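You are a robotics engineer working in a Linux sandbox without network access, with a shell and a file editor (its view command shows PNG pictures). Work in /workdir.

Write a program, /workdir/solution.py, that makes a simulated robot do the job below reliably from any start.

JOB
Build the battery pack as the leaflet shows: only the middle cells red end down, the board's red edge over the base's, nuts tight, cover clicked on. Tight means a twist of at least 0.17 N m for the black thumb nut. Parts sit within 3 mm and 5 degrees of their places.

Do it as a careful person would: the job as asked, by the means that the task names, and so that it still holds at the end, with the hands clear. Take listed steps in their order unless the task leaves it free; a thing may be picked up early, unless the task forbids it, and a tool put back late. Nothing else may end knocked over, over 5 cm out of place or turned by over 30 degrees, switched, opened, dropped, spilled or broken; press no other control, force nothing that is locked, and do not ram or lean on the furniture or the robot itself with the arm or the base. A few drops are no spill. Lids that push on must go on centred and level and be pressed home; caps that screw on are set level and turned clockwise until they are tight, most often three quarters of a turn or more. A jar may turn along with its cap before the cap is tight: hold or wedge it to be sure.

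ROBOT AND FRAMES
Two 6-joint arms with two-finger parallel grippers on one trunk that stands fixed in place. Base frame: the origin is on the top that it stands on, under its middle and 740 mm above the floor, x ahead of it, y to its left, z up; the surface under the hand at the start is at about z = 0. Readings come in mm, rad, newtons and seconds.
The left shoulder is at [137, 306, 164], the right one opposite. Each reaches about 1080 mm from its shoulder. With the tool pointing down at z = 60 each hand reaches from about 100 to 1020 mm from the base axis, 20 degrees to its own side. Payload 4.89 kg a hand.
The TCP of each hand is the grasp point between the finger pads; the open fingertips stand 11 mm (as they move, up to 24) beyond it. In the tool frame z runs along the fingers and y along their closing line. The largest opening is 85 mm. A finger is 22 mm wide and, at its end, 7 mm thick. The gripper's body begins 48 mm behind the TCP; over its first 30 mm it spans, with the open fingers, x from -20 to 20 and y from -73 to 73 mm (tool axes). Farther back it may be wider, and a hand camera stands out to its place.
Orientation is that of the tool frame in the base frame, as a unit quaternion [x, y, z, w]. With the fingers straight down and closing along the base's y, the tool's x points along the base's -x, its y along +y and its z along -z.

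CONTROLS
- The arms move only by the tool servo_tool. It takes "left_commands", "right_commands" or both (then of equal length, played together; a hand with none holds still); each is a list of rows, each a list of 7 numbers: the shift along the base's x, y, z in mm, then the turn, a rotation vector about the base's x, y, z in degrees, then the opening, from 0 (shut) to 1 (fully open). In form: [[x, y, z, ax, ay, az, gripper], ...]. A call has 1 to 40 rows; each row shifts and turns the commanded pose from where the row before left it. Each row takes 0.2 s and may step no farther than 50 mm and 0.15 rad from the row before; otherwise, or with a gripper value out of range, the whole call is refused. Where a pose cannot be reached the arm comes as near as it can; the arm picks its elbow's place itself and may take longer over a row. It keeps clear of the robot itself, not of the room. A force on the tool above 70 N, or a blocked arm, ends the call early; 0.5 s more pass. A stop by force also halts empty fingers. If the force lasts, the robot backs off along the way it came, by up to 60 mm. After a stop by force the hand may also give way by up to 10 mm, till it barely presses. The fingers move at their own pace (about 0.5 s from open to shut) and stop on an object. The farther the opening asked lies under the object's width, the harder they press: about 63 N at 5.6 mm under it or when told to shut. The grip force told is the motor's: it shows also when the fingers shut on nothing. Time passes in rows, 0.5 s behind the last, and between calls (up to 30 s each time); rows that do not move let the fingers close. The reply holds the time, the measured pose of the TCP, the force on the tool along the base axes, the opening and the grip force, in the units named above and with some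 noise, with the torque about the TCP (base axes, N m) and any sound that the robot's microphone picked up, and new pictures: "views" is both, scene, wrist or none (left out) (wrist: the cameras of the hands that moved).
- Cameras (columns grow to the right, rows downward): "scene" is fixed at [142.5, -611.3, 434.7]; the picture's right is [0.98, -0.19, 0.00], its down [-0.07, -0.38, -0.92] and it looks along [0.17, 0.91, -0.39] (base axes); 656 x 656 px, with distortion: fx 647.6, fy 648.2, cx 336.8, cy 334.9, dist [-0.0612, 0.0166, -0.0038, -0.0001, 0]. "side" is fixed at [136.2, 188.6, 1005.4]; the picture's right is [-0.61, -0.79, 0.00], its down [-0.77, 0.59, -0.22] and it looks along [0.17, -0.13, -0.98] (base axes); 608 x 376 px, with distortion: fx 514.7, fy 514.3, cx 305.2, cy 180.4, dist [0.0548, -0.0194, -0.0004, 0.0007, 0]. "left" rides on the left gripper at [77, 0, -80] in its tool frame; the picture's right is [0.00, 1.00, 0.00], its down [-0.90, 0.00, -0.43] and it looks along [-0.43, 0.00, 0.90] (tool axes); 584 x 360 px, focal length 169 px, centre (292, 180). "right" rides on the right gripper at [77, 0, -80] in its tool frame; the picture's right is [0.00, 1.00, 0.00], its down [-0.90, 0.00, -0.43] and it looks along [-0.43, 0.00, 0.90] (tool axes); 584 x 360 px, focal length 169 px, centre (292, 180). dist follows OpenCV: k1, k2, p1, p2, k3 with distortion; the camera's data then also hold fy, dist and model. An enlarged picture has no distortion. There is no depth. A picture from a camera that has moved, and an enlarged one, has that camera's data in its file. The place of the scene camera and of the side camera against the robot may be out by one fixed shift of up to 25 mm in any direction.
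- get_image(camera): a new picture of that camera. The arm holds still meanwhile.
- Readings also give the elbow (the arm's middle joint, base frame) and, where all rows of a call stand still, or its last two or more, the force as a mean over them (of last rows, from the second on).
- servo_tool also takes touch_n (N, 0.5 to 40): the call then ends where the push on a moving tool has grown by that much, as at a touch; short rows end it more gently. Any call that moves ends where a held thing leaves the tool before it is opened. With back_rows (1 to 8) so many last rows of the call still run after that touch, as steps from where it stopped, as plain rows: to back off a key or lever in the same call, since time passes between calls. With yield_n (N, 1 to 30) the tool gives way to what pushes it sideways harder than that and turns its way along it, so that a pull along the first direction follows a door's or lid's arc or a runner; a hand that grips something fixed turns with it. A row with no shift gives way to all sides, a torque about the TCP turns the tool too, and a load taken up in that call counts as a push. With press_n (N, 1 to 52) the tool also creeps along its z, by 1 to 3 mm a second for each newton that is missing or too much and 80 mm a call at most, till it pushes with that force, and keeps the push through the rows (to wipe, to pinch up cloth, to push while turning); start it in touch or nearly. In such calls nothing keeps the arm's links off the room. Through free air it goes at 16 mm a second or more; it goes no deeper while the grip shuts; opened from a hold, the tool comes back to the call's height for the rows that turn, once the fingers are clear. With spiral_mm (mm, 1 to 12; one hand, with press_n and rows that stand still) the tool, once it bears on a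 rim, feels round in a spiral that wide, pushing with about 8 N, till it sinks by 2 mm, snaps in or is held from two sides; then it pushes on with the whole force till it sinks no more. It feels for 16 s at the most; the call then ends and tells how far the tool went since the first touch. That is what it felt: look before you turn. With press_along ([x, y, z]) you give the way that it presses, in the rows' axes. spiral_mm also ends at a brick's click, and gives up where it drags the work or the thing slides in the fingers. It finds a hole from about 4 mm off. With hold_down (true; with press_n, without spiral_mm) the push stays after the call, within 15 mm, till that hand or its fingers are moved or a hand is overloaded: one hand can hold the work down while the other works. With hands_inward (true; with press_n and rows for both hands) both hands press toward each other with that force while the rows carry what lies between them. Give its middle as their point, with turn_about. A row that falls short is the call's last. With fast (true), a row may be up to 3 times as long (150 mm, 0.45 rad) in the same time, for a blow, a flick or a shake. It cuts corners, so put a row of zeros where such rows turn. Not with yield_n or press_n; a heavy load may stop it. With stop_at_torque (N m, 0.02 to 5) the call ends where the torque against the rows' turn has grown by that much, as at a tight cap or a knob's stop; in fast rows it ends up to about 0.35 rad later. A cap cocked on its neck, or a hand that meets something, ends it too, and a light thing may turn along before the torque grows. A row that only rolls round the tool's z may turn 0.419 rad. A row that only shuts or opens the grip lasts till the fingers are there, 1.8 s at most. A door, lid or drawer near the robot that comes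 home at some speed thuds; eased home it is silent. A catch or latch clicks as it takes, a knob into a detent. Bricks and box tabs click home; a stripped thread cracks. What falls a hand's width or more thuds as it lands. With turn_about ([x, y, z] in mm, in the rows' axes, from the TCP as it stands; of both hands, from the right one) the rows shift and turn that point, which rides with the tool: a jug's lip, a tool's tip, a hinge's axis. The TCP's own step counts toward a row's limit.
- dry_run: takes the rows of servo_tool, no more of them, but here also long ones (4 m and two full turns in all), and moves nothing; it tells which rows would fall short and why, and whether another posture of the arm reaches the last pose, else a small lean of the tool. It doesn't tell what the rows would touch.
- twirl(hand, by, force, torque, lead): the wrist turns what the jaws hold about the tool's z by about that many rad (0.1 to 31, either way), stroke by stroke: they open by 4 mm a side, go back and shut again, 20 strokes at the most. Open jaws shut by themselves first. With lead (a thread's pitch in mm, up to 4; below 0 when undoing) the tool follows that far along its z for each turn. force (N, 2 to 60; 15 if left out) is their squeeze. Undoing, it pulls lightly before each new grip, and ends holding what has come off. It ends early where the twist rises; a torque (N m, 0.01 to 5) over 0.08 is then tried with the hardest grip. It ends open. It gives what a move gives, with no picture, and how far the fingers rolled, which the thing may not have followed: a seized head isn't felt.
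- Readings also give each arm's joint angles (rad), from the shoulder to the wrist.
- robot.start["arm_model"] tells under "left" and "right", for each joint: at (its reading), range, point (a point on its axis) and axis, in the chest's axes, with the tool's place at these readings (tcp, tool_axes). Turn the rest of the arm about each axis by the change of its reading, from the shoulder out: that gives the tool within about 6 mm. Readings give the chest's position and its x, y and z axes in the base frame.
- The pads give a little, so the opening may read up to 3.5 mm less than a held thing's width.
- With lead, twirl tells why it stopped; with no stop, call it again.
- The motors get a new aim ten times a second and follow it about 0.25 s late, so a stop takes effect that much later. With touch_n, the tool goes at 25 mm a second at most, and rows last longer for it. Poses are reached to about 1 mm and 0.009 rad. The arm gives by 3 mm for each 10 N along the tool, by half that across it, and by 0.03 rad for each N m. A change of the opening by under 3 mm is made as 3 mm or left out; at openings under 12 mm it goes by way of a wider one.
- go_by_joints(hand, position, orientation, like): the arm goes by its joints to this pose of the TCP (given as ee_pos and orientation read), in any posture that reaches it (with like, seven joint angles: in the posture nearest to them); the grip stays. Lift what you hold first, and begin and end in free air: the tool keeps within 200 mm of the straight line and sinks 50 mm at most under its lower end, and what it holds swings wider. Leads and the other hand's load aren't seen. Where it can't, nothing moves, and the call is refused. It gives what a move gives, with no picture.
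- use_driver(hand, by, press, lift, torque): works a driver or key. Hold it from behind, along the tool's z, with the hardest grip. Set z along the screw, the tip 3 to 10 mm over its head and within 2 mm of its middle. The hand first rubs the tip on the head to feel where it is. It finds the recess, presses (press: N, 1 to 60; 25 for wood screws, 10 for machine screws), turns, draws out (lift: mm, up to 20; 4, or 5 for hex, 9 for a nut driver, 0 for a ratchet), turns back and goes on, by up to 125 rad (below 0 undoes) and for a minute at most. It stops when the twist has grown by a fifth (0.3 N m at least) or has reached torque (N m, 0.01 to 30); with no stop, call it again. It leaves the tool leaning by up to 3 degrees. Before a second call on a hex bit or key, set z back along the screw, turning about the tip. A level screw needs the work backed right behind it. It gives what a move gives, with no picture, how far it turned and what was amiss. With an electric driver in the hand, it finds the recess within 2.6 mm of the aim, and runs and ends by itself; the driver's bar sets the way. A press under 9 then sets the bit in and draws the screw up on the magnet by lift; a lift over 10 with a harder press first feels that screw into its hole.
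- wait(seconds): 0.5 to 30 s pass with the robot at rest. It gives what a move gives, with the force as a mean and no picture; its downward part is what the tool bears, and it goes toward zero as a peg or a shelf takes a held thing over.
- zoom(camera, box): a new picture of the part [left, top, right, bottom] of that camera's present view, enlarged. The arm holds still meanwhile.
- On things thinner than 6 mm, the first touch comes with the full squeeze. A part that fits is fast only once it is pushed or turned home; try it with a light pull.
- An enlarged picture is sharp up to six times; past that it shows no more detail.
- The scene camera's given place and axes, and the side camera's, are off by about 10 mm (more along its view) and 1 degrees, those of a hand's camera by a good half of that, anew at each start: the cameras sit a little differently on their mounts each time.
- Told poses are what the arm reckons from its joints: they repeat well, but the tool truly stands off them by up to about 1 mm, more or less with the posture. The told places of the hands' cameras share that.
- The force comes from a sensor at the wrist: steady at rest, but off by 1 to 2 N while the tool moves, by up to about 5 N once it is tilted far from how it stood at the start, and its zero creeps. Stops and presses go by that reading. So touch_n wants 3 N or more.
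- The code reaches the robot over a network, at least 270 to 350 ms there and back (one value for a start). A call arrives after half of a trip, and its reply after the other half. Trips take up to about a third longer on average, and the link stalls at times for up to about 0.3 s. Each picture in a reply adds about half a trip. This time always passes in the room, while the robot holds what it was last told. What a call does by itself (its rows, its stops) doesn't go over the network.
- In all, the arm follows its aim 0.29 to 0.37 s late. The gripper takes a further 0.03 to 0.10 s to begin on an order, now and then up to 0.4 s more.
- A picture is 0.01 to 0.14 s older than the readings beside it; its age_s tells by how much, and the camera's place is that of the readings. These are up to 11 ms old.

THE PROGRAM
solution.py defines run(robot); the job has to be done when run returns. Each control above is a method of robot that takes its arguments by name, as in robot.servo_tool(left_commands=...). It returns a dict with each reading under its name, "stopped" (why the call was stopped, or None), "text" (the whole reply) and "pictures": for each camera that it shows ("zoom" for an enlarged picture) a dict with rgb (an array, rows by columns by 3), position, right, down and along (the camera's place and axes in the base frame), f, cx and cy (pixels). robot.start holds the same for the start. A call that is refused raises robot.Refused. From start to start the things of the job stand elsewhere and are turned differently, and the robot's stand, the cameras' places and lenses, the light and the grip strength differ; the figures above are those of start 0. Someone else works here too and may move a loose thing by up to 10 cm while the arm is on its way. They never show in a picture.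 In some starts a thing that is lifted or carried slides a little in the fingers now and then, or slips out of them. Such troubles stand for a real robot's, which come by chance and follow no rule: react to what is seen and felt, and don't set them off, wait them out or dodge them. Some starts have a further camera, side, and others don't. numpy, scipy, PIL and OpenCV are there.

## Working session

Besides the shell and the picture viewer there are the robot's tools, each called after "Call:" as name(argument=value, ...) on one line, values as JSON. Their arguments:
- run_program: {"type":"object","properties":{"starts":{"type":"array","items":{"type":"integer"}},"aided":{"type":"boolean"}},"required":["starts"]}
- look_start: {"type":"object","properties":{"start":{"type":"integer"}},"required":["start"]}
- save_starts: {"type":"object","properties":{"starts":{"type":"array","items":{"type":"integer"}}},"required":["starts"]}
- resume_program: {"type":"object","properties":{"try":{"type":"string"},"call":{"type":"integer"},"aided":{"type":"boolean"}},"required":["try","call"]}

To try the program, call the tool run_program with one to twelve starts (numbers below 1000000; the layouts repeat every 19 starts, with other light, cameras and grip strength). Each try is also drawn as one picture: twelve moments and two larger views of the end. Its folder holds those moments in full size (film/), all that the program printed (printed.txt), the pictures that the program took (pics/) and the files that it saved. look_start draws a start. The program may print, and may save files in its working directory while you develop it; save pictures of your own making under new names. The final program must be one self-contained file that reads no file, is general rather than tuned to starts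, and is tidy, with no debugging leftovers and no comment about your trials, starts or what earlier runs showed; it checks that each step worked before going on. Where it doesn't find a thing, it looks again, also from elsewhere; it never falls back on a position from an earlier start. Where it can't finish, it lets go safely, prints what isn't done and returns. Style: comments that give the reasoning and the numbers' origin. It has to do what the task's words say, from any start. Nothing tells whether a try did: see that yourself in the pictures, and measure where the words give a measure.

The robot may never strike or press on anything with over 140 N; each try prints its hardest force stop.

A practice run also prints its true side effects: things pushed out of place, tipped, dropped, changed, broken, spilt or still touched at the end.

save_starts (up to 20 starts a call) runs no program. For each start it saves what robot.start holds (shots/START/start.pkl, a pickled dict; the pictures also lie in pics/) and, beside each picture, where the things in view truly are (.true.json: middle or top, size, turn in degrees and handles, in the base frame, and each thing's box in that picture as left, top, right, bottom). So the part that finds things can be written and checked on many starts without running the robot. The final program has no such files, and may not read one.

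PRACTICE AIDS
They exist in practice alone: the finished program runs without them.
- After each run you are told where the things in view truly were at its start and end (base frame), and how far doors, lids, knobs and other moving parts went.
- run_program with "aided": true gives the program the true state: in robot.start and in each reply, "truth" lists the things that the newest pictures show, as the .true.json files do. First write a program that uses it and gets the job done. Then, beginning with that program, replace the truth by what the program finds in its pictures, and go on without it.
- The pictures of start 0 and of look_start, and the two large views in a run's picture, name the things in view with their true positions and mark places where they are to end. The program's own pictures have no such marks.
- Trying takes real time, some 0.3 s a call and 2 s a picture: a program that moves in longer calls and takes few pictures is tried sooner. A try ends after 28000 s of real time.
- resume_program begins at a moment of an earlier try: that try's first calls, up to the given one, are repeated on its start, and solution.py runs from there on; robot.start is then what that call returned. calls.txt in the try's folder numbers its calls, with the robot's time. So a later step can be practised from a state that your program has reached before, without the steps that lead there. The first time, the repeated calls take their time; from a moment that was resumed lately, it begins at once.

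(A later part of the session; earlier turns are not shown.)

```bash
cd /workdir && cat src/f_parts.py src/g_find.py
```

```text
# ---------------------------------------------------------------------------------------
# The parts. Each one's frame has its origin in the middle of the face that it is seated
# on, z up and x toward the pack's red end.
# ---------------------------------------------------------------------------------------

CELL_PLACES = [(x, y) for x in (-24, 0, 24) for y in (-17.5, 17.5)]
STUDS = (-47, 47)
STUD_TOP = 89


def base_shape():
    shape = Shape(3)
    shape.box((-69, 69), (-38, 38), (0, 6), "black", 1).box((-61.2, 61.2), (-31.2, 31.2), (6, 13), "black", 1)
    for x in (-24, 0, 24):
        shape.patch((x - 5.1, x + 5.1), (-24.1, 24.1), (13.3, 13.3), Z, None)
    shape.patch((52.8, 58.9), (-27.1, 27.1), (13.3, 13.3), Z, "red")
    shape.patch((62.8, 68.8), (-33.3, 33.3), (6.3, 6.3), Z, "red")
    for x in STUDS:
        shape.cylinder(2.4, (13, STUD_TOP - 3), None, x, rims=())
    return shape


def holder_shape():
    # The holes' rims show at the foot of their chamfers, 1.1 mm under the faces.
    shape = Shape(3).box((-58, 58), (-29, 29), (0, 18), "white", slack=1.3)
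    for z, up in ((16.9, 1), (1.1, -1)):
        for x, y in CELL_PLACES:
            shape.disc(9.35, x, y, z, None, up)
        for x in STUDS:
            shape.disc(2.8, x, 0, z, None, up)
    return shape


def cell_shape():
    shape = Shape(2, is_round=True).cylinder(9, (0, 56.5), "teal", rims=(-1,), rounding=0.8)
    shape.cylinder(9, (56.5, 65), "red", rims=(1,), rounding=0.8)
    outward = shape.circle(9, 2)
    shape.add_edges(9 * outward + 56.5 * Z, np.cross(Z, outward), outward, outward)
    return shape.disc(8.5, 0, 0, 65, "red").disc(4.1, 0, 0, 65, None).disc(8.45, 0, 0, 0, None, -1).disc(7.3, 0, 0, 0, None, -1)


def spacer_shape():
    shape = Shape(1.5, is_round=True).cylinder(7.5, (0, 29), "blue")
    return shape.disc(2.95, 0, 0, 29, None).disc(2.95, 0, 0, 0, None, -1)


def board_shape():
    shape = Shape(2.5).box((-58, 58), (-29, 29), (0, 1.6), "green")
    shape.patch((53, 58), (-27.2, 27.2), (1.7, 1.7), Z, "red")
    for x in STUDS:
        shape.disc(3.3, x, 0, 1.6, None)
    for x, y in itertools.product((-24, 0, 24), (-22, 22)):
        shape.disc(3, x, y, 1.7, None).patch((x + 8, x + 14), (y - 1.6, y + 1.6), (1.7, 1.7), Z, None)
    shape.box((-27, -5), (-11, 11), (1.6, 13), "white").box((5, 27), (-11, 11), (1.6, 13), "black")
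    for y in MODULE_PINS:
        shape.disc(1.3, -16, y, 13, None)
    for y in FUSE_BLADES:
        shape.patch((14.15, 17.85), (y - 4, y + 4), (13, 13), Z, None)
    return shape


def nut_shape():
    shape = Shape(1.5, is_round=True).cylinder(6, (0, 7), "black", rims=(-1,)).cylinder(12.5, (7, 16), "black")
    return shape.disc(2.8, 0, 0, 16, None).disc(2.8, 0, 0, 0, None, -1)


MODULE_PINS, FUSE_BLADES, PIN_LENGTH = (6, -1.5, -6), (-4.7, 4.7), 7


def module_shape():
    shape = Shape(1.2).box((-7, 7), (-13, 13), (0, 14), "purple", 0.8)
    # Only a white mark and the middle pin tell its ends apart, so that pin counts threefold.
    for y in MODULE_PINS + 2 * MODULE_PINS[1:2]:
        shape.cylinder(0.8, (-PIN_LENGTH, 0), None, 0, y, rims=())
    return shape.patch((-5.9, 5.9), (-11.5, -7.5), (14.15, 14.15), Z, "grey")


def fuse_shape():
    shape = Shape(1).box((-2.75, 2.75), (-9.5, 9.5), (0, 13), "yellow", 0.6)
    for y in FUSE_BLADES:
        shape.box((-0.4, 0.4), (y - 2.6, y + 2.6), (-PIN_LENGTH, 0), None)
    return shape


def cover_shape():
    shape = Shape(4).box((-65, 65), (-35, 35), (0, 111), "orange", 3)
    shape.box((-34, 34), (-7, 7), (111, 131), "grey", 3)
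    for side in (-1, 1):
        shape.patch((-42, 42), (side * 35.1, side * 35.1), (41, 80), side * Y, "grey")
    return shape


class Kind:
    """A sort of part.

    paints: the colours by which it is first picked out. rests: the turns from upright in
    which it is laid out, and falls: those in which it may lie after a fall. symmetry: how
    many turns about its z look alike, 0 for a round part. props: the heights and tilts
    (degrees) at which it may be borne, and play: how far off these it may be."""

    def __init__(self, name, shape, paints, rests, falls, symmetry, props=((0, 0),), play=(0.7, 0.7)):
        self.name, self.shape, self.paints, self.symmetry = name, shape, paints, symmetry
        self.props, self.play, self.usual = props, play, len(rests)
        self.skin = np.vstack([solid.skin(4) for solid in shape.solids])
        self.middle = (self.skin.min(axis=0) + self.skin.max(axis=0)) / 2
        self.radius = norm(self.skin - self.middle, axis=1).max()
        painted = shape.spots[np.isin(shape.colours, paints), 0]
        self.blot = (painted.min(axis=0) + painted.max(axis=0)) / 2 * [symmetry > 0, symmetry > 0, 1]
        self.blot_width = np.sqrt(np.ptp(painted[:, :2], axis=0).prod())
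        self.rests = []      # poses on the bench, with the blot of paint over the origin
        for rotvec in rests + falls:
            T = turn(rotvec) @ shift(*-self.blot)
            self.rests.append(shift(z=-apply(T, self.skin)[:, 2].min()) @ T)

    def rest_number(self, T):
        """Which of the rests a pose is nearest to: by the part's axis that points up."""
        ups = np.array([rest[2, :3] for rest in self.rests])
        return int(np.argmax(ups @ T[2, :3]) if self.symmetry == 1 else np.argmin(abs(ups[:, 2] - T[2, 2])))

    def rested(self, T):
        """The pose with its height and tilt made exactly those of the nearest rest."""
        if self.play[0] > 1:
            return T
        rest, middle = self.rests[self.rest_number(T)], apply(T, self.middle)
        up = rest[2, :3] if self.symmetry or rest[2, 2] ** 2 > 0.5 else unit(T[2, :3] * [1, 1, 0])
        up = up if up @ T[2, :3] > 0 else -up      # a symmetric part may lie on either side
        heights = apply(rest, self.middle)[2] + np.array(self.props)[:, 0]
        middle[2] = heights[np.argmin(abs(heights - middle[2]))]
        return placed(swing(T[:3, :3] @ up, Z) @ T, middle) @ shift(*-self.middle)

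    def lookalikes(self, T):
        """The pose with the part's ends swapped, if only paint or small pins tell them apart."""
        if self is CELL:
            return [T @ shift(z=2 * self.middle[2]) @ turn(Y * pi)]
        return [T @ turn(Z * pi)] if self in (BOARD, MODULE) else []

    def spun_like(self, T, other):
        """Of the poses that look just as T does, the one nearest to another."""
        if not self.symmetry:
            return placed(swing(other[:3, 2], T[:3, 2]) @ other, T[:3, 3])
        spins = [T @ turn(Z * 2 * pi * i / self.symmetry) for i in range(self.symmetry)]
        return min(spins, key=lambda spin: angle_between(spin, other))

    def yaws(self, rest, count):
        """Turns about the vertical, 1/count of a round apart, without those that look alike."""
        repeats = (self.symmetry or count) if abs(rest[2, 2]) > 0.9 else 1
        return np.arange(max(1, count // repeats)) * 2 * pi / count


UPRIGHT, OVER, LYING = 0 * X, pi * X, pi / 2 * Y
BASE = Kind("base", base_shape(), ["red"], [UPRIGHT], [], 1)
HOLDER = Kind("holder", holder_shape(), ["white"], [UPRIGHT], [], 2)
# Cells stand on the bench or 6 mm higher in their rack; the board may lean on its cradle.
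CELL = Kind("cell", cell_shape(), ["teal", "red"], [UPRIGHT, OVER], [LYING], 0, [(0, 0), (6, 0)])
SPACER = Kind("spacer", spacer_shape(), ["blue"], [UPRIGHT], [LYING], 0)
BOARD = Kind("board", board_shape(), ["green"], [UPRIGHT], [], 1, [(0, 0), (14, 0), (11, 10), (11, -10)], (6, 8))
NUT = Kind("nut", nut_shape(), ["black"], [UPRIGHT], [OVER], 0)
MODULE = Kind("module", module_shape(), ["purple"], [LYING, -LYING], [OVER], 1)
FUSE = Kind("fuse", fuse_shape(), ["yellow"], [LYING], [], 2)
COVER = Kind("cover", cover_shape(), ["orange"], [UPRIGHT, pi / 2 * X], [], 2)
PLUGS = MODULE, FUSE
NEEDED = {COVER: 1, BOARD: 1, HOLDER: 2, CELL: 6, BASE: 1, SPACER: 2, MODULE: 1, FUSE: 1, NUT: 2}


class Part:
    """One real part and where it is thought to be."""

    def __init__(self, kind, pose):
        self.kind, self.pose = kind, pose

    @property
    def middle(self):
        return apply(self.pose, self.kind.middle)

    @property
    def skin(self):
        return apply(self.pose, self.kind.skin)

    @property
    def solids(self):
        return [solid.moved(self.pose) for solid in self.kind.shape.solids]

    def distance(self, points):
        return np.min([solid.distance(points) for solid in self.solids], axis=0)

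    def overlaps(self, other):
        distance = norm(self.middle - other.middle)
        if distance > self.kind.radius + other.kind.radius:
            return False
        return distance < 12 or min(self.distance(other.skin).min(), other.distance(self.skin).min()) < -3


# ---------------------------------------------------------------------------------------
# Finding parts: by paint first, then by shape
# ---------------------------------------------------------------------------------------

BENCH_CORNER, BENCH_SIZE = np.array([-60, -480]), np.array([700, 1080])
RACK_TOP = 24


def on_grid(picture, image, z, step, outside=0):
    """An image of the picture's size, laid on a level grid over the bench."""
    rows, columns = (BENCH_SIZE / step).astype(int)
    return cv2.warpPerspective(image, picture.from_plane(z, BENCH_CORNER, step), (columns, rows),
                               flags=cv2.INTER_LINEAR | cv2.WARP_INVERSE_MAP, borderValue=(outside,) * 3)


def paint_of(picture, kind):
    return np.max([picture.likeness(colour) for colour in kind.paints], axis=0)


def paint_places(pictures, kind, step=3.0):
    """The points where the pictures agree best on a blot of the kind's paint, best first.

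    Drawings on the leaflets have the same paints, but shift from view to view."""
    heights = sorted({round(apply(rest, kind.blot)[2] + kind.props[-1][0]) for rest in kind.rests})
    blur, layers = kind.blot_width / 4 / step, []
    for z in heights:
        votes = sum(on_grid(p, paint_of(p, kind), z, step) for p in pictures)
        views = sum(on_grid(p, np.ones(p.rgb.shape[:2], np.float32), z, step) for p in pictures)
        share = (votes / (views + 0.5)).astype(np.float32)
        layers.append(cv2.GaussianBlur(share, (0, 0), blur) - cv2.GaussianBlur(share, (0, 0), 3 * blur))
    best = np.max(layers, axis=0)
    peaks = (best == ndimage.maximum_filter(best, int(4 * blur) + 3)) & (best > 0.02)
    points = np.c_[BENCH_CORNER + step * np.argwhere(peaks), np.take(heights, np.argmax(layers, axis=0)[peaks])]
    return points[np.argsort(-best[peaks])]


def best_views(pictures, kind, place, count=5):
    """The pictures that show the most of the kind's paint round a point, and the share of
    those that ought to show it that do."""
    reach = kind.blot_width * np.linspace(-0.5, 0.5, 7)
    points = lattice(reach, reach, [0]) + place
    pictures = [p for p in pictures if in_sight(p, points, ()).mean() > 0.75]
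    if not pictures:
        return [], 0
    paints = np.array([sample(paint_of(p, kind), p.project(points)[None]).mean() for p in pictures])
    good = [pictures[i] for i in np.argsort(-paints) if paints[i] > 0.35 * paints.max()]
    return good[:count], len(good) / (len(pictures) + 0.5)


def racked(kind, poses):
    """Whether cells at these poses stand in the rack, which hides their feet."""
    return (kind is CELL) & (abs(apply(poses, kind.middle)[..., 2] - 38.5) < 3)


def hiding(kind, T):
    x, y, _ = T[:3, 3]
    return [block((x - 25, x + 25), (y - 25, y + 25), (0, RACK_TOP))] if racked(kind, T) else []


def paint_support(pictures, kind, poses):
    """For each pose, how well the spots that face the cameras have their colours (-1 to 1).

    A spot that shows another of the part's colours counts against the pose: that tells a
    cell's ends apart, and the board's."""
    shape = kind.shape
    colours, total, weights = sorted(set(shape.colours)), 0, 1e-6
    floor = RACK_TOP * racked(kind, poses)[:, None] - 1
    for colour in colours:
        spots = shape.spots[shape.colours == colour]
        spots = spots[np.random.default_rng(0).permutation(len(spots))[:120]]
        points, normals = (spots[:, i] @ poses[:, :3, :3].transpose(0, 2, 1) for i in (0, 1))
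        points = points + poses[:, None, :3, 3]
        found, facing = 0, 1e-6
        for picture in pictures:
            rivals = [picture.likeness(other) for other in colours if other != colour]
            image = picture.likeness(colour) - (np.max(rivals, axis=0) * 0.6 if rivals else 0)
            faces = (unit(picture.camera[:3, 3] - points) * normals).sum(axis=2) - 0.1
            faces = np.maximum(faces, 0) * (points[..., 2] > floor)
            found = found + (sample(image, picture.project(points)) * faces).sum(axis=1)
            facing = facing + faces.sum(axis=1)
        weight = np.sqrt(facing * np.sum(shape.colours == colour) / len(spots))
        total, weights = total + weight * found / facing, weights + weight
    return total / weights


def resting_prior(kind, T):
    """A part may lie anywhere, but its height and tilt are known within its play."""
    drop, tilt = kind.play
    return Prior(T, [10, 10, drop], [tilt, tilt, 20])


def guesses_by_paint(pictures, kind, place):
    """Poses near a place that fit the paint: all ways of resting climb toward it."""
    lying = [(turn(Z * yaw) @ shift(z=z) @ turn(Y * radians(tilt)) @ rest, number)
             for number, rest in enumerate(kind.rests) for z, tilt in kind.props for yaw in kind.yaws(rest, 16)]
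    guesses, ways = shift(*place[:2]) @ np.array([T for T, _ in lying]), np.array([way for _, way in lying])
    for step in (0.4, 0.25, 0.25, 0.12, 0.12, 0.06, 0.06, 0.03):
        tries = [shift(*xy * step * kind.radius) @ guesses for xy in lattice([0, -1, 1], [0, -1, 1])]
        pivots = np.array([shift(*point) for point in apply(guesses, kind.blot)])
        tries += [pivots @ turn(Z * angle) @ inv(pivots) @ guesses for angle in (-step, step)]
        tries = np.stack(tries, axis=1)
        support = paint_support(pictures, kind, tries.reshape(-1, 4, 4)).reshape(len(tries), -1)
        guesses, support = tries[np.arange(len(tries)), support.argmax(axis=1)], support.max(axis=1)
        order = np.argsort(-support)
        rank = np.array([np.sum(ways[order[:i]] == ways[number]) for i, number in enumerate(order)])
        keep = order[(rank == 0) | (rank < 16) & (support[order] > support.max() - 0.15 - step)]
        guesses, ways, support = guesses[keep], ways[keep], support[keep]
    distinct = []
    for T, way in zip(guesses[support > 0.25], ways):
        if all(apart(T, other)[0] > 3 or apart(T, other)[1] > 0.25 for other, _ in distinct):
            if sum(way == other for _, other in distinct) < 4:
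                distinct.append((T, way))
    return [T for T, _ in distinct]


def locate(pictures, kind, place, others=()):
    """The pose near a point that explains the pictures best, and its merit: the shares of
    edges met and of paint found, and half the share of views that agree (2.5 at most)."""
    pictures, agreement = best_views(pictures, kind, place)
    reach = np.clip(kind.radius / 15, 1.5, 4)
    reaches, best = (reach, 0.6 * reach, 0.3 * reach, 0.5), (0, None, None)

    def judged(T, share, guess):
        fallen = kind.rest_number(T) >= kind.usual      # that needs clear evidence
        return share + paint_support(pictures, kind, T[None])[0] + agreement / 2 - 0.15 * fallen, T, guess
    for guess in guesses_by_paint(pictures, kind, place) if pictures else []:
        result = fit(pictures, kind.shape, resting_prior(kind, guess), reaches, [*others, *hiding(kind, guess)])
        best = max(best, judged(*result, guess), key=lambda result: result[0])
    merit, T, guess = best
    if merit > 1.1:
        # A long part can settle with only its long edges in place, so it is also slid about.
        others, steps = [*others, *hiding(kind, guess)], np.linspace(-0.3, 0.3, 41) * kind.radius
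        offsets = lattice(steps, steps, [0])
        slide = offsets[sum(edge_support(picture, kind.shape, T, offsets, others) for picture in pictures).argmax()]
        starts = [T, shift(*slide) @ T] if norm(slide) > reach else [T]
        results = [shaken_fit(pictures, kind.shape, resting_prior(kind, guess), reaches,
                              [reach, reach, 0, 0, 0, 0.07], 8, others, start) for start in starts]
        merit, T, _ = max((judged(*result, guess) for result in results), key=lambda result: result[0])
    return merit, T


def find(pictures, kind, count, known, least=1.5):
    """Up to so many parts of a kind that are none of the known parts, the surest first."""
    places, found = paint_places(pictures, kind), []
    for part in known:
        places = places[part.distance(places) > 2]
    for place in places[:2 * count + 5]:
        near = [part.solids[0] for part in known if norm(part.middle - place) < 200]
        merit, T = locate(pictures, kind, place, near)
        if merit > least:
            found.append((merit, Part(kind, kind.rested(T))))
    parts = []
    for merit, part in sorted(found, key=lambda pair: -pair[0]):
        if not any(part.overlaps(other) for other in [*known, *parts]):
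            parts.append(part)
    return parts[:count]


def reconcile(pictures, parts, arms):
    """Refines the parts' poses and the cameras' seats together, till all pictures agree.

    The pads fix where a camera sees the fingertips, but hardly how it is swung about them."""
    priors = [resting_prior(part.kind, part.pose) for part in parts]
    seats = {arm: Prior(np.eye(4), [0.05] * 3, [0.2] * 3) for arm in arms}
    swung = {arm: np.eye(4) for arm in arms}
    for reach in (3, 2, 1.5, 1, 0.7):
        size = 6 * (len(parts) + len(arms))
        rows, misses = [], []

        def add(miss, *blocks):
            rows.append(np.zeros((len(miss), size)))
            misses.append(miss)
            for number, slopes in blocks:
                rows[-1][:, 6 * number:6 * number + 6] = slopes
        for number, (part, prior) in enumerate(zip(parts, priors)):
            add(prior.miss(part.pose), (number, prior.matrix))
            others = [other.solids[0] for other in parts if other is not part and norm(other.middle - part.middle) < 200]
            for picture in best_views(pictures, part.kind, apply(part.pose, part.kind.blot), 12)[0]:
                match = EdgeMatch(picture, part.kind.shape, part.pose, reach, others + hiding(part.kind, part.pose))
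                miss, points, gradient = match.misses(part.pose)
                # The arm's own errors are common to a picture's edges, so more of them add little.
                weights = match.weights(miss, reach) * 5 / np.sqrt(len(miss) + 25)
                gradient, tool = gradient * weights[:, None], picture.tool
                by_camera = -by_twist(points, gradient, tool[:3, 3]) @ np.kron(np.eye(2), tool[:3, :3])
                add(miss * weights, (number, by_twist(points, gradient, part.pose[:3, 3])),
                    (len(parts) + arms.index(picture.arm), by_camera))
        for number, arm in enumerate(arms, len(parts)):
            add(seats[arm].miss(swung[arm]), (number, seats[arm].matrix))
        rows = np.vstack(rows)
        twists = -np.linalg.solve(rows.T @ rows, rows.T @ np.concatenate(misses)).reshape(-1, 6)
        for part, twist in zip(parts, twists):
            part.pose = nudged(part.pose, twist)
        for arm, twist in zip(arms, twists[len(parts):]):
            swung[arm] = small_move(twist) @ swung[arm]
            arm.camera_error = inv(arm.told_mount) @ small_move(twist) @ arm.told_mount @ arm.camera_error
    return swung


# ---------------------------------------------------------------------------------------
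# Everything else on the bench, as a cloud of points
# ---------------------------------------------------------------------------------------

def edge_heights(pictures, heights, step):
    """For each pixel of each picture, the number of the height at which the pictures' edges
    agree best when they are laid on a level plane, and how well they agree there."""
    levels = [np.log(picture.smooth + 25) for picture in pictures]
    best = np.zeros((len(pictures), *PICTURE_SIZE[::-1]), np.float32)
    layer = np.zeros(best.shape, np.uint8)
    grid = tuple((BENCH_SIZE / step).astype(int))
    for number, z in enumerate(heights):
        total, views = np.zeros((*grid, 6), np.float32), np.zeros(grid, np.float32)
        for picture, level in zip(pictures, levels):
            laid = on_grid(picture, level, z, step, np.nan)
            left, top, width, height = cv2.boundingRect(np.uint8(np.isfinite(laid[..., 0])))
            if min(width, height) > 3:
                window = np.s_[top:top + height, left:left + width]
                slopes = np.dstack([cv2.Sobel(laid[window], -1, *order, scale=1 / 8) for order in ((1, 0), (0, 1))])
                strength = np.sqrt(np.einsum("ijk,ijk->ij", slopes, slopes) + 0.06 ** 2)
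                total[window] += np.nan_to_num(slopes / strength[..., None])
                views[window] += np.isfinite(strength)
        agreement = np.sqrt(np.einsum("ijk,ijk->ij", total, total)) / (views + 2) * np.float32(1 - z / 2000)
        for i, picture in enumerate(pictures):
            seen = cv2.warpPerspective(agreement, picture.from_plane(z, BENCH_CORNER, step), tuple(PICTURE_SIZE))
            layer[i][seen > best[i]] = number
            best[i] = np.maximum(best[i], seen)
    return layer, best


def strange_edges(picture, parts):
    """The picture's edge pixels that belong to none of the known parts."""
    edges = cv2.Canny(cv2.GaussianBlur(picture.rgb, (0, 0), 1), 25, 50, L2gradient=True)
    for solid in (solid for part in parts for solid in part.solids):
        hull = cv2.convexHull(np.int32(np.clip(picture.project(solid.skin(12)), -3000, 3000)))
        cv2.fillConvexPoly(edges, hull, 0)
        cv2.polylines(edges, [hull], True, 0, 7)
    return edges > 0


def relief(pictures, parts, step=2.0):
    """Points on the edges of whatever else stands on the bench.

    A point counts if four pictures put an edge there, and their cameras don't stand in one
    line: an edge that runs along such a line would fit at any height."""
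    heights = np.r_[np.arange(0, 60, 3.0), np.arange(60, 200, 4.0)]
    layer, agreement = edge_heights(pictures, heights, step)
    eyes = np.array([picture.camera[:3, 3] for picture in pictures])
    voters = np.zeros((len(heights), *(BENCH_SIZE / step).astype(int)), np.uint64)      # a bit for each picture
    cells, points = [], []
    for i, (picture, eye) in enumerate(zip(pictures, eyes)):
        v, u = np.nonzero(strange_edges(picture, parts) & (agreement[i] > 0.45))
        rays = apply(picture.camera, np.c_[(np.c_[u, v] - picture.centre) / picture.f, np.ones(len(u))]) - eye
        points.append(eye + rays * ((heights[layer[i][v, u]] - eye[2]) / rays[:, 2])[:, None])
        place = np.round((points[-1][:, :2] - BENCH_CORNER) / step).astype(int)
        cells.append(np.c_[layer[i][v, u], place])
        for offset in lattice([-1, 0, 1], [0, 1], [0, 1]).astype(int):
            voters[tuple(np.clip(cells[-1] + offset, 0, np.array(voters.shape) - 1).T)] |= np.uint64(1 << i)
    bits = voters[tuple(np.clip(np.vstack(cells), 0, np.array(voters.shape) - 1).T)]
    groups, group_of = np.unique(bits, return_inverse=True)
    members = (groups[:, None] >> np.arange(len(pictures), dtype=np.uint64)) & np.uint64(1) > 0
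    sound = np.array([row.sum() >= 4 and np.linalg.eigvalsh(np.cov(eyes[row, :2].T))[0] > 30 ** 2 for row in members])
    points = np.vstack(points)[sound[group_of]]
    points = np.unique(np.round(points[points[:, 2] > 5] / 3), axis=0) * 3
    for part in parts:
        points = points[part.distance(points) > 4]
    points = points[KDTree(points).query_ball_point(points, 8, return_length=True) >= 6]
    # Shadows' edges and chance agreements make small clusters that belong to nothing.
    tree = KDTree(points)
    _, cluster = connected_components(tree.sparse_distance_matrix(tree, 15, output_type="coo_matrix"))
    return points[np.bincount(cluster)[cluster] > 25]
```

```bash
cd /workdir && cat src/i_work.py src/i_zplan.py
```

```text
# ---------------------------------------------------------------------------------------
# Moving about, looking and picking up
# ---------------------------------------------------------------------------------------

# Where each hand stops to look over the bench, at a height that clears the leaflets.
SURVEY = {"left": [(450, 460), (450, 330), (450, 190), (320, 210), (320, 380)],
          "right": [(450, 50), (450, -100), (450, -250), (450, -380), (310, -290), (310, -130), (310, 40),
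                    (170, 240), (170, 90), (170, -50), (170, -200)]}
ELSEWHERE = (-35, 55), 75      # a second survey is shifted so, and turned by so many degrees
SURVEY_HEIGHT, SEARCH_HEIGHT = 270, 220
SURVEY_BOX = [110, 0, 475, 225]      # the part of the picture that the open fingers leave free
HOVER = 55
PICK_MARGINS, RELEASE_MARGINS = (20, 12, 7), (10, 6, 3.5)


class Worker:
    """Works with one arm at a time; the other waits upright over its foot."""

    def __init__(self, robot):
        self.robot, self.bench = robot, Bench()
        self.arms = [Arm(robot, "right"), Arm(robot, "left")]
        self.arm, self.parked = self.arms[1], []
        self.held, self.grasp, self.in_hand, self.held_width = None, None, None, 0
        self.picture = None      # the last close look
        self.lost = []           # parts that are no longer where they were seen

    # -- Moving

    def hub(self, arm, yaw=0.0):
        return pointing_down(HUB * [1, arm.sign, 1] + 420 * Z, yaw)

    def glide(self, arm, *corners):
        """Goes straight from corner to corner, where nothing stands; tells whether it could."""
        poses, q = [arm.pose], arm.q
        for corner in corners:
            line = arm.line(poses[-1], q, corner)
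            if line is None:
                return False
            poses, q = poses + [T for T, _ in line], line[-1][1]
        if not arm.clear_of_robot(poses[1:]):
            return False
        arm.follow(poses[1:])
        return True

    def park(self, arm):
        up = raised(arm.pose, max(0, 330 - arm.pose[2, 3]))
        upright = swing(arm.pose[:3, 2], -Z) @ arm.pose
        for yaw in (yaw_of(upright) + pi, 0):
            hub = self.hub(arm, yaw)
            rest = arm.forward(np.r_[np.radians([50, 0, 25, 25, 90]), np.clip(arm.q[5], -2.5, 2.5)])[0]
            if self.glide(arm, up, hub, rest):
                self.parked.append(arm)
                return
        raise Trouble(f"the {arm.side} arm can't make way")

    def use(self, arm):
        for other in self.arms:
            if other is not arm and other not in self.parked:
                self.park(other)
        if arm in self.parked:
            if not self.glide(arm, self.hub(arm)):
                raise Trouble(f"the {arm.side} arm can't get to work")
            self.parked.remove(arm)
        self.arm = arm

    def by_readiness(self):
        return sorted(self.arms, key=lambda arm: arm is not self.arm)

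    def load(self):
        return None if self.held is None else apply(self.in_hand, self.held.kind.skin[::3])

    def travel(self, goal):
        """Takes the hand to a pose by a free way; tells whether there was one."""
        arm = self.arm
        way = self.bench.route(arm, arm.pose, arm.q, goal, self.load(), [self.held], self.held and arm.width)
        if way is None or not arm.clear_of_robot([T for T, _ in way]):
            return False
        arm.follow([T for T, _ in way])
        self.check_hold()
        return True

    # -- Looking

    def survey(self, aside=(0, 0), spin=0):
        """Pictures of the whole bench, from two sides."""
        pictures = []
        for arm in self.arms[::-1]:
            self.use(arm)
            self.glide(arm, raised(arm.pose, max(0, SURVEY_HEIGHT - arm.pose[2, 3])))
            arm.grip(FULL_OPENING)
            stops = np.array(SURVEY[arm.side]) + aside
            for yaw, some in ((spin, stops), (spin - 150 * arm.sign, stops[::-1])):
                for x, y in some:
                    if self.glide(arm, pointing_down([x, y, SURVEY_HEIGHT], radians(yaw))):
                        pictures.append(zoom(arm, SURVEY_BOX))
            own = [picture for picture in pictures if picture.arm is arm]
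            arm.cast = colour_cast(own) if len(own) > 4 else arm.cast
        return pictures

    def look_round(self, point):
        """Pictures of the bench round a point, from five places."""
        pictures = []
        self.arm.opening = FULL_OPENING
        for offset in ((30, 0), (-40, -90), (100, -90), (100, 90), (-40, 90)):
            x, y = point[:2] + offset
            for yaw in (0, pi / 2, -pi / 2):
                if self.travel(pointing_down([np.clip(x, 170, 470), y, SEARCH_HEIGHT], yaw)):
                    pictures.append(zoom(self.arm, SURVEY_BOX))
                    break
        return pictures

    def lose(self, part, why):
        """Notes that a part has to be searched for, and gives the trouble to raise. It is
        still given room where it was, as it may merely have been hard to see."""
        self.lost.append(part)
        return Trouble(f"the {part.kind.name} {why}")

    def search(self):
        """Finds the lost parts again: round their last places, else on the whole bench."""
        while self.lost:
            part = self.lost[-1]
            known = [other for other in self.bench.parts if other not in self.lost]
            # With only a part of the bench in view, a poor match may be some other thing.
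            found = find(self.look_round(part.middle), part.kind, 1, known, 1.8 if part.kind in NEEDED else 1.5)
            found = found or find(self.survey(), part.kind, 1, known) or find(self.survey(*ELSEWHERE), part.kind, 1, known)
            if not found:
                raise GiveUp(f"the {part.kind.name} is nowhere to be seen")
            note("found", part.kind.name, 0, 0, part.pose, found[0].pose)
            self.lost.pop().pose = found[0].pose

    def around(self, part):
        """The solids that may hide some of a part."""
        near = [other for other in self.bench.parts if other is not part and norm(other.middle - part.middle) < 200]
        return [solid for other in near for solid in other.solids] + hiding(part.kind, part.pose) + ROBOT_BODY

    def sight(self, part):
        """Takes a close look at a part that lies on the bench, and corrects its pose.
        Tells whether it is still about where it was."""
        kind, others = part.kind, self.around(part)
        picture = self.picture = zoom_on(self.arm, part.skin, 12)
        picture.fingers += self.held.solids if self.held else []
        guesses = [part.pose, *kind.lookalikes(part.pose)]
        if kind in (MODULE, FUSE, NUT):      # from afar their pins and hubs hardly show
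            guesses += guesses_by_paint([picture], kind, apply(part.pose, kind.blot))
        results = []
        for guess in guesses:
            T, share = close_fit(picture, kind, kind.rested(guess), [15, 15, 0.7], [0.3, 0.3, 15],
                                 np.clip(kind.radius / 15, 1.5, 3), others)
            paint = paint_seen(picture, kind.shape, T, others)
            results.append((share + paint + 0.04 * (guess is part.pose), share, paint, T))
        _, share, paint, T = max(results, key=lambda result: result[0])
        note("sight", kind.name + str([round(float(r[0]), 2) for r in results[:3]]).replace(" ", ""), share, paint, part.pose, T, picture, kind)
        if share < 0.5 or paint < 0.15:
            return False
        part.pose = kind.spun_like(T, part.pose)
        return True

    def sight_in_hand(self):
        """Finds how the held part sits between the pads, which let it slide only in their plane."""
        part, tool = self.held, self.arm.pose
        part.pose = tool @ self.in_hand
        picture, others = zoom_on(self.arm, part.skin, 20), self.around(part)
        T, share = close_fit(picture, part.kind, part.pose, [0.8, 0.4, 0.8], [0.3, 1.5, 0.3], 2, others, tool)
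        first = share
        if share < 0.85:      # it may have slid down, or turned between the pads
            pads, paint = tool @ shift(z=fingertip(self.arm.width) - 6), paint_seen(picture, part.kind.shape, T, others)
            for drop, twist in itertools.product((0, 3, 6, 10), (0, -6, 6)):
                guess = raised(pads @ turn(Y * radians(twist)) @ inv(pads) @ part.pose, -drop)
                slid, slid_share = close_fit(picture, part.kind, guess, [2, 0.4, 2], [0.3, 4, 0.3], 2.5, others, tool)
                if slid_share > max(share, first + 0.1) and paint_seen(picture, part.kind.shape, slid, others) > paint - 0.05:
                    T, share = slid, slid_share
        note("in hand", part.kind.name + f"{first:.2f}", share, paint_seen(picture, part.kind.shape, T), part.pose, T, picture, part.kind, tool)
        if share > 0.5:
            self.in_hand, part.pose = inv(tool) @ T, T

    def check_hold(self):
        part = self.held
        if part is not None:
            part.pose = self.arm.pose @ self.in_hand
            if self.arm.width < self.held_width - 4:
                self.held = None
                part.pose = part.kind.rested(raised(part.pose, -part.skin[:, 2].min()))
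                raise self.lose(part, "has slipped out")

    # -- Picking up

    def approach(self, arm, stance):
        """An arm's poses and joint angles on its way down to a stance, or None. The way
        starts where the arm is if it is at work, else over the middle of the bench."""
        hub = self.hub(arm)
        way = [(arm.pose, arm.q) if arm is self.arm else (hub, arm.inverse(hub, arm.q_model))]
        corners = [raised(way[0][0], max(0, 200 - way[0][0][2, 3])), stance.above(HOVER + 60), stance.tool]
        for by_hub in ([], [placed(stance.tool, hub[:3, 3])]):
            way = way[:1]
            for corner in corners[:1] + by_hub + corners[1:]:
                line = arm.line(*way[-1], corner)
                if line is None:
                    break
                way += line
            else:
                return way[1:]
        return None

    def pick_up(self, part, stance):
        """Takes a part that the hand hovers over, and lifts it. Tells whether it did: a close
        look may show that the part lies otherwise than thought, which calls for a new plan."""
        arm, width = self.arm, stance.grasp.width
        height = part.skin[:, 2].max() + 4 - apply(stance.tool, hand_skin(stance.opening, 7))[:, 2].min()
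        moves = [-height * Z]
        if stance.aside.any():
            height, moves = 10, [-10 * Z, -stance.aside * [1, 1, 0], -stance.aside[2] * Z]
        # One look from where it hovers, and one just before the fingers go round the part.
        part.pose = stance.pose
        for look in range(2):
            if not self.sight(part):
                raise self.lose(part, "is not where it was")
            distance, angle = apart(stance.pose, part.pose)
            if angle > 0.2 or distance > max(3, stance.play):
                return False
            stance.pose = part.pose
            if look == 0 or apart(arm.pose, stance.above(height))[0] > 1.5:
                arm.settle(stance.above(height), 0.6)
        if not all(arm.feel(move, 6, 3) for move in moves):
            arm.refused.append(stance.tool)
            raise self.lose(part, "is not free to be taken")
        arm.grip(width - 9)
        arm.send(arm.still(2))
        if not width - 4.5 < arm.width < width + 2:
            arm.grip(stance.opening)
            raise self.lose(part, "is not between the fingers")
        # The pads centre and square the part; the rest is as it was seen.
        planned, seen = inv(stance.grasp.T), inv(arm.pose) @ part.pose
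        self.in_hand = shift(*apply(seen, stance.grasp.T[:3, 3]) * [1, 0, 1]) @ planned
        self.held, self.grasp, self.held_width = part, stance.grasp, arm.width
        note("gripped", part.kind.name, arm.width, 0, planned, seen)
        arm.follow([shift(*stance.aside + 4 * Z) @ arm.pose], 4)
        arm.follow([stance.above(HOVER)], 15)
        self.check_hold()
        return True

    def set_down(self, put):
        """Carries the held part to a place on the bench and lowers it by feel."""
        arm, part = self.arm, self.held
        if not self.travel(put.above(HOVER)):
            raise Trouble("no way to a free spot")
        self.sight_in_hand()
        home = put.pose @ inv(self.in_hand)
        arm.settle(raised(home, HOVER - 15), 0.8)
        if arm.feel((6 + home[2, 3] - arm.pose[2, 3]) * Z, 5, 3):
            arm.feel(-12 * Z, 3, 0.7)
        self.check_hold()
        if arm.pose[2, 3] > home[2, 3] + 5:
            self.bench.blocked.append(part.middle)
            raise Trouble(f"something is in the way under the {part.kind.name}")
        self.let_go(put.opening)
        if not self.sight(part):
            raise self.lose(part, "did not stay where it was put")

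    def let_go(self, opening):
        """Opens the fingers and draws them up."""
        arm = self.arm
        self.held.pose, self.held = arm.pose @ self.in_hand, None
        arm.grip(opening)
        arm.follow([raised(arm.pose, HOVER)], 10)

    def back_off(self):
        """After a trouble: draws the hand up, from under the trunk's plate first back."""
        arm = self.arm
        for move in (0 * Z, *(45 * sign * unit(arm.pose[:3, 2] * [1, 1, 0]) for sign in (-1, 1))):
            points = apply(shift(*move) @ arm.pose, hand_skin(round(arm.width), 7))
            if min(solid.distance(points + rise * Z).min() for solid in ROBOT_BODY for rise in (20, 60)) > 2:
                arm.feel(move + 3 * Z, 15)
                arm.feel(max(0, min(70, 200 - arm.pose[2, 3])) * Z, 15, 5)
                break
        try:
            self.check_hold()
        except Trouble as trouble:
            print(trouble)


# ---------------------------------------------------------------------------------------
# Choosing grasps
# ---------------------------------------------------------------------------------------

class Planner:
    """Finds the next transfer that brings one of some like parts nearer to a goal pose.

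    Where no firm grasp fits both the part as it lies and the goal, the part is set down in
    the open on the way, once or twice, and taken anew. With no goal, any open place will do.
    play: the least room that the hand has to have as it takes the part."""

    def __init__(self, worker, bench, parts, goal, play=0):
        self.worker, self.bench, self.parts, self.goal, self.play = worker, bench, parts, goal, play
        self.kind, self.reached = parts[0].kind, {}
        self.grasps = GRASPS[self.kind]
        for name in ("stopovers", "stances", "leads_on", "serves"):
            setattr(self, name, lru_cache(None)(getattr(self, name)))

    def stopovers(self, part):
        """The part as it could be set down in the open."""
        poses = [shift(*spot) @ turn(Z * yaw) @ rest for spot in self.bench.free_spots(part)
                 for rest in self.kind.rests for yaw in self.kind.yaws(rest, 12)]
        return [Part(self.kind, T) for T in poses if self.bench.room(apply(T, self.kind.skin), [part]) > 8]

    def stances(self, part, place, grasp, picking):
        """The hand's stances at a part that is at some place (None: at the goal), roomiest first."""
        pose = self.goal if place is None else place.pose
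        found = self.bench.stances(part, pose, grasp, PICK_MARGINS if picking else RELEASE_MARGINS)
        # For a pick the camera has to look down on the part.
        return sorted((s for s in found if not picking or s.tool[2, 0] > -0.5 and s.play > self.play), key=lambda s: -s.play)

    def stands(self, arm, part, stance):
        """Whether an arm can take a stance. Only of the arm at work can the robot be asked."""
        if (arm, stance) not in self.reached:
            way = self.worker.approach(arm, stance)
            fits = way and self.bench.arm_room(arm, way[-1][1], [part]) > 3 and not arm.was_refused(stance.tool)
            self.reached[arm, stance] = way if fits else None
        way = self.reached[arm, stance]
        if isinstance(way, list) and arm is self.worker.arm:
            self.reached[arm, stance] = way = arm.clear_of_robot([T for T, _ in way])
            arm.refused += [] if way else [stance.tool]
        return bool(way)

    def serves(self, arm, part, grasp, stops):
        """Whether a part that is held so can get to the goal with so many stopovers."""
        if not stops:
            return grasp.firm and any(self.stands(arm, part, put) for put in self.stances(part, None, grasp, False))
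        return any(self.leads_on(part, place, stops - 1) and self.stands(arm, part, put)
                   for place in self.stopovers(part) for put in self.stances(part, place, grasp, False))

    def leads_on(self, part, place, stops):
        """Whether a part can get to the goal from a place, with so many stopovers."""
        if self.goal is None:
            return self.kind.rest_number(place.pose) < self.kind.usual
        return any(self.serves(arm, part, grasp, stops) and self.stands(arm, part, pick)
                   for arm in self.worker.by_readiness() for grasp in self.grasps
                   for pick in self.stances(part, place, grasp, True))

    def transfers(self, stops):
        """All pairs of stances with one grasp: roomy ones, plain grasps and little turning first."""
        found, now = [], self.worker.arm.pose
        for part, (number, grasp) in itertools.product(self.parts, enumerate(self.grasps)):
            picks = self.stances(part, part, grasp, True)
            places = self.stopovers(part) if stops else [None] * grasp.firm
            for place in places if picks else []:
                for pick, put in itertools.product(picks, self.stances(part, place, grasp, False)):
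                    turning = angle_between(now, pick.tool) + angle_between(pick.tool, put.tool)
                    merit = min(pick.play, 6) + min(put.play, 3) - 0.3 * turning - 0.5 * (number // 2)
                    found.append((merit, part, pick, put, place))
        return [transfer[1:] for transfer in sorted(found, key=lambda transfer: -transfer[0])]

    def route(self, arm, part, pick, put, clear):
        """The way to hover over the part, if there is a way on from there with it."""
        arm.opening = pick.opening
        there = self.bench.route(arm, arm.pose, arm.q, pick.above(HOVER))
        if not there or not arm.line(*there[-1], pick.tool) or not arm.clear_of_robot([T for T, _ in there]):
            self.reached[arm, pick] = False
            return None
        load = apply(inv(pick.grasp.T), self.kind.skin[::3])
        on = self.bench.route(arm, *there[-1], put.above(clear), load, [part], pick.grasp.width)
        if not on or not arm.line(*on[-1], put.tool) or not arm.clear_of_robot([T for T, _ in there + on]):
            self.reached[arm, put] = False
            return None
        return [T for T, _ in there]

    def begin(self, clear=HOVER):
        """Brings a hand over a part. Gives the part, the two stances, and whether the second
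        is at the goal, which is come to from so high above. None if there is no way."""
        for stops in [1] if self.goal is None else range(3):
            transfers = self.transfers(stops)
            for arm in self.worker.by_readiness():
                for part, pick, put, place in transfers:
                    def sound():
                        return (self.stands(arm, part, pick) and (not stops or self.leads_on(part, place, stops - 1))
                                and self.stands(arm, part, put))
                    if sound():
                        if arm is not self.worker.arm:
                            self.worker.use(arm)
                            self.serves.cache_clear()
                            self.leads_on.cache_clear()
                        route = sound() and self.route(arm, part, pick, put, HOVER if stops else clear)
                        if route:
                            note("chosen", part.kind.name, arm.side, stops, pick.grasp.lean, pick.opening, round(pick.play, 1), pick.aside, put.opening, round(put.play, 1))
                            arm.follow(route)
                            return part, pick, put, not stops
        return None
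```

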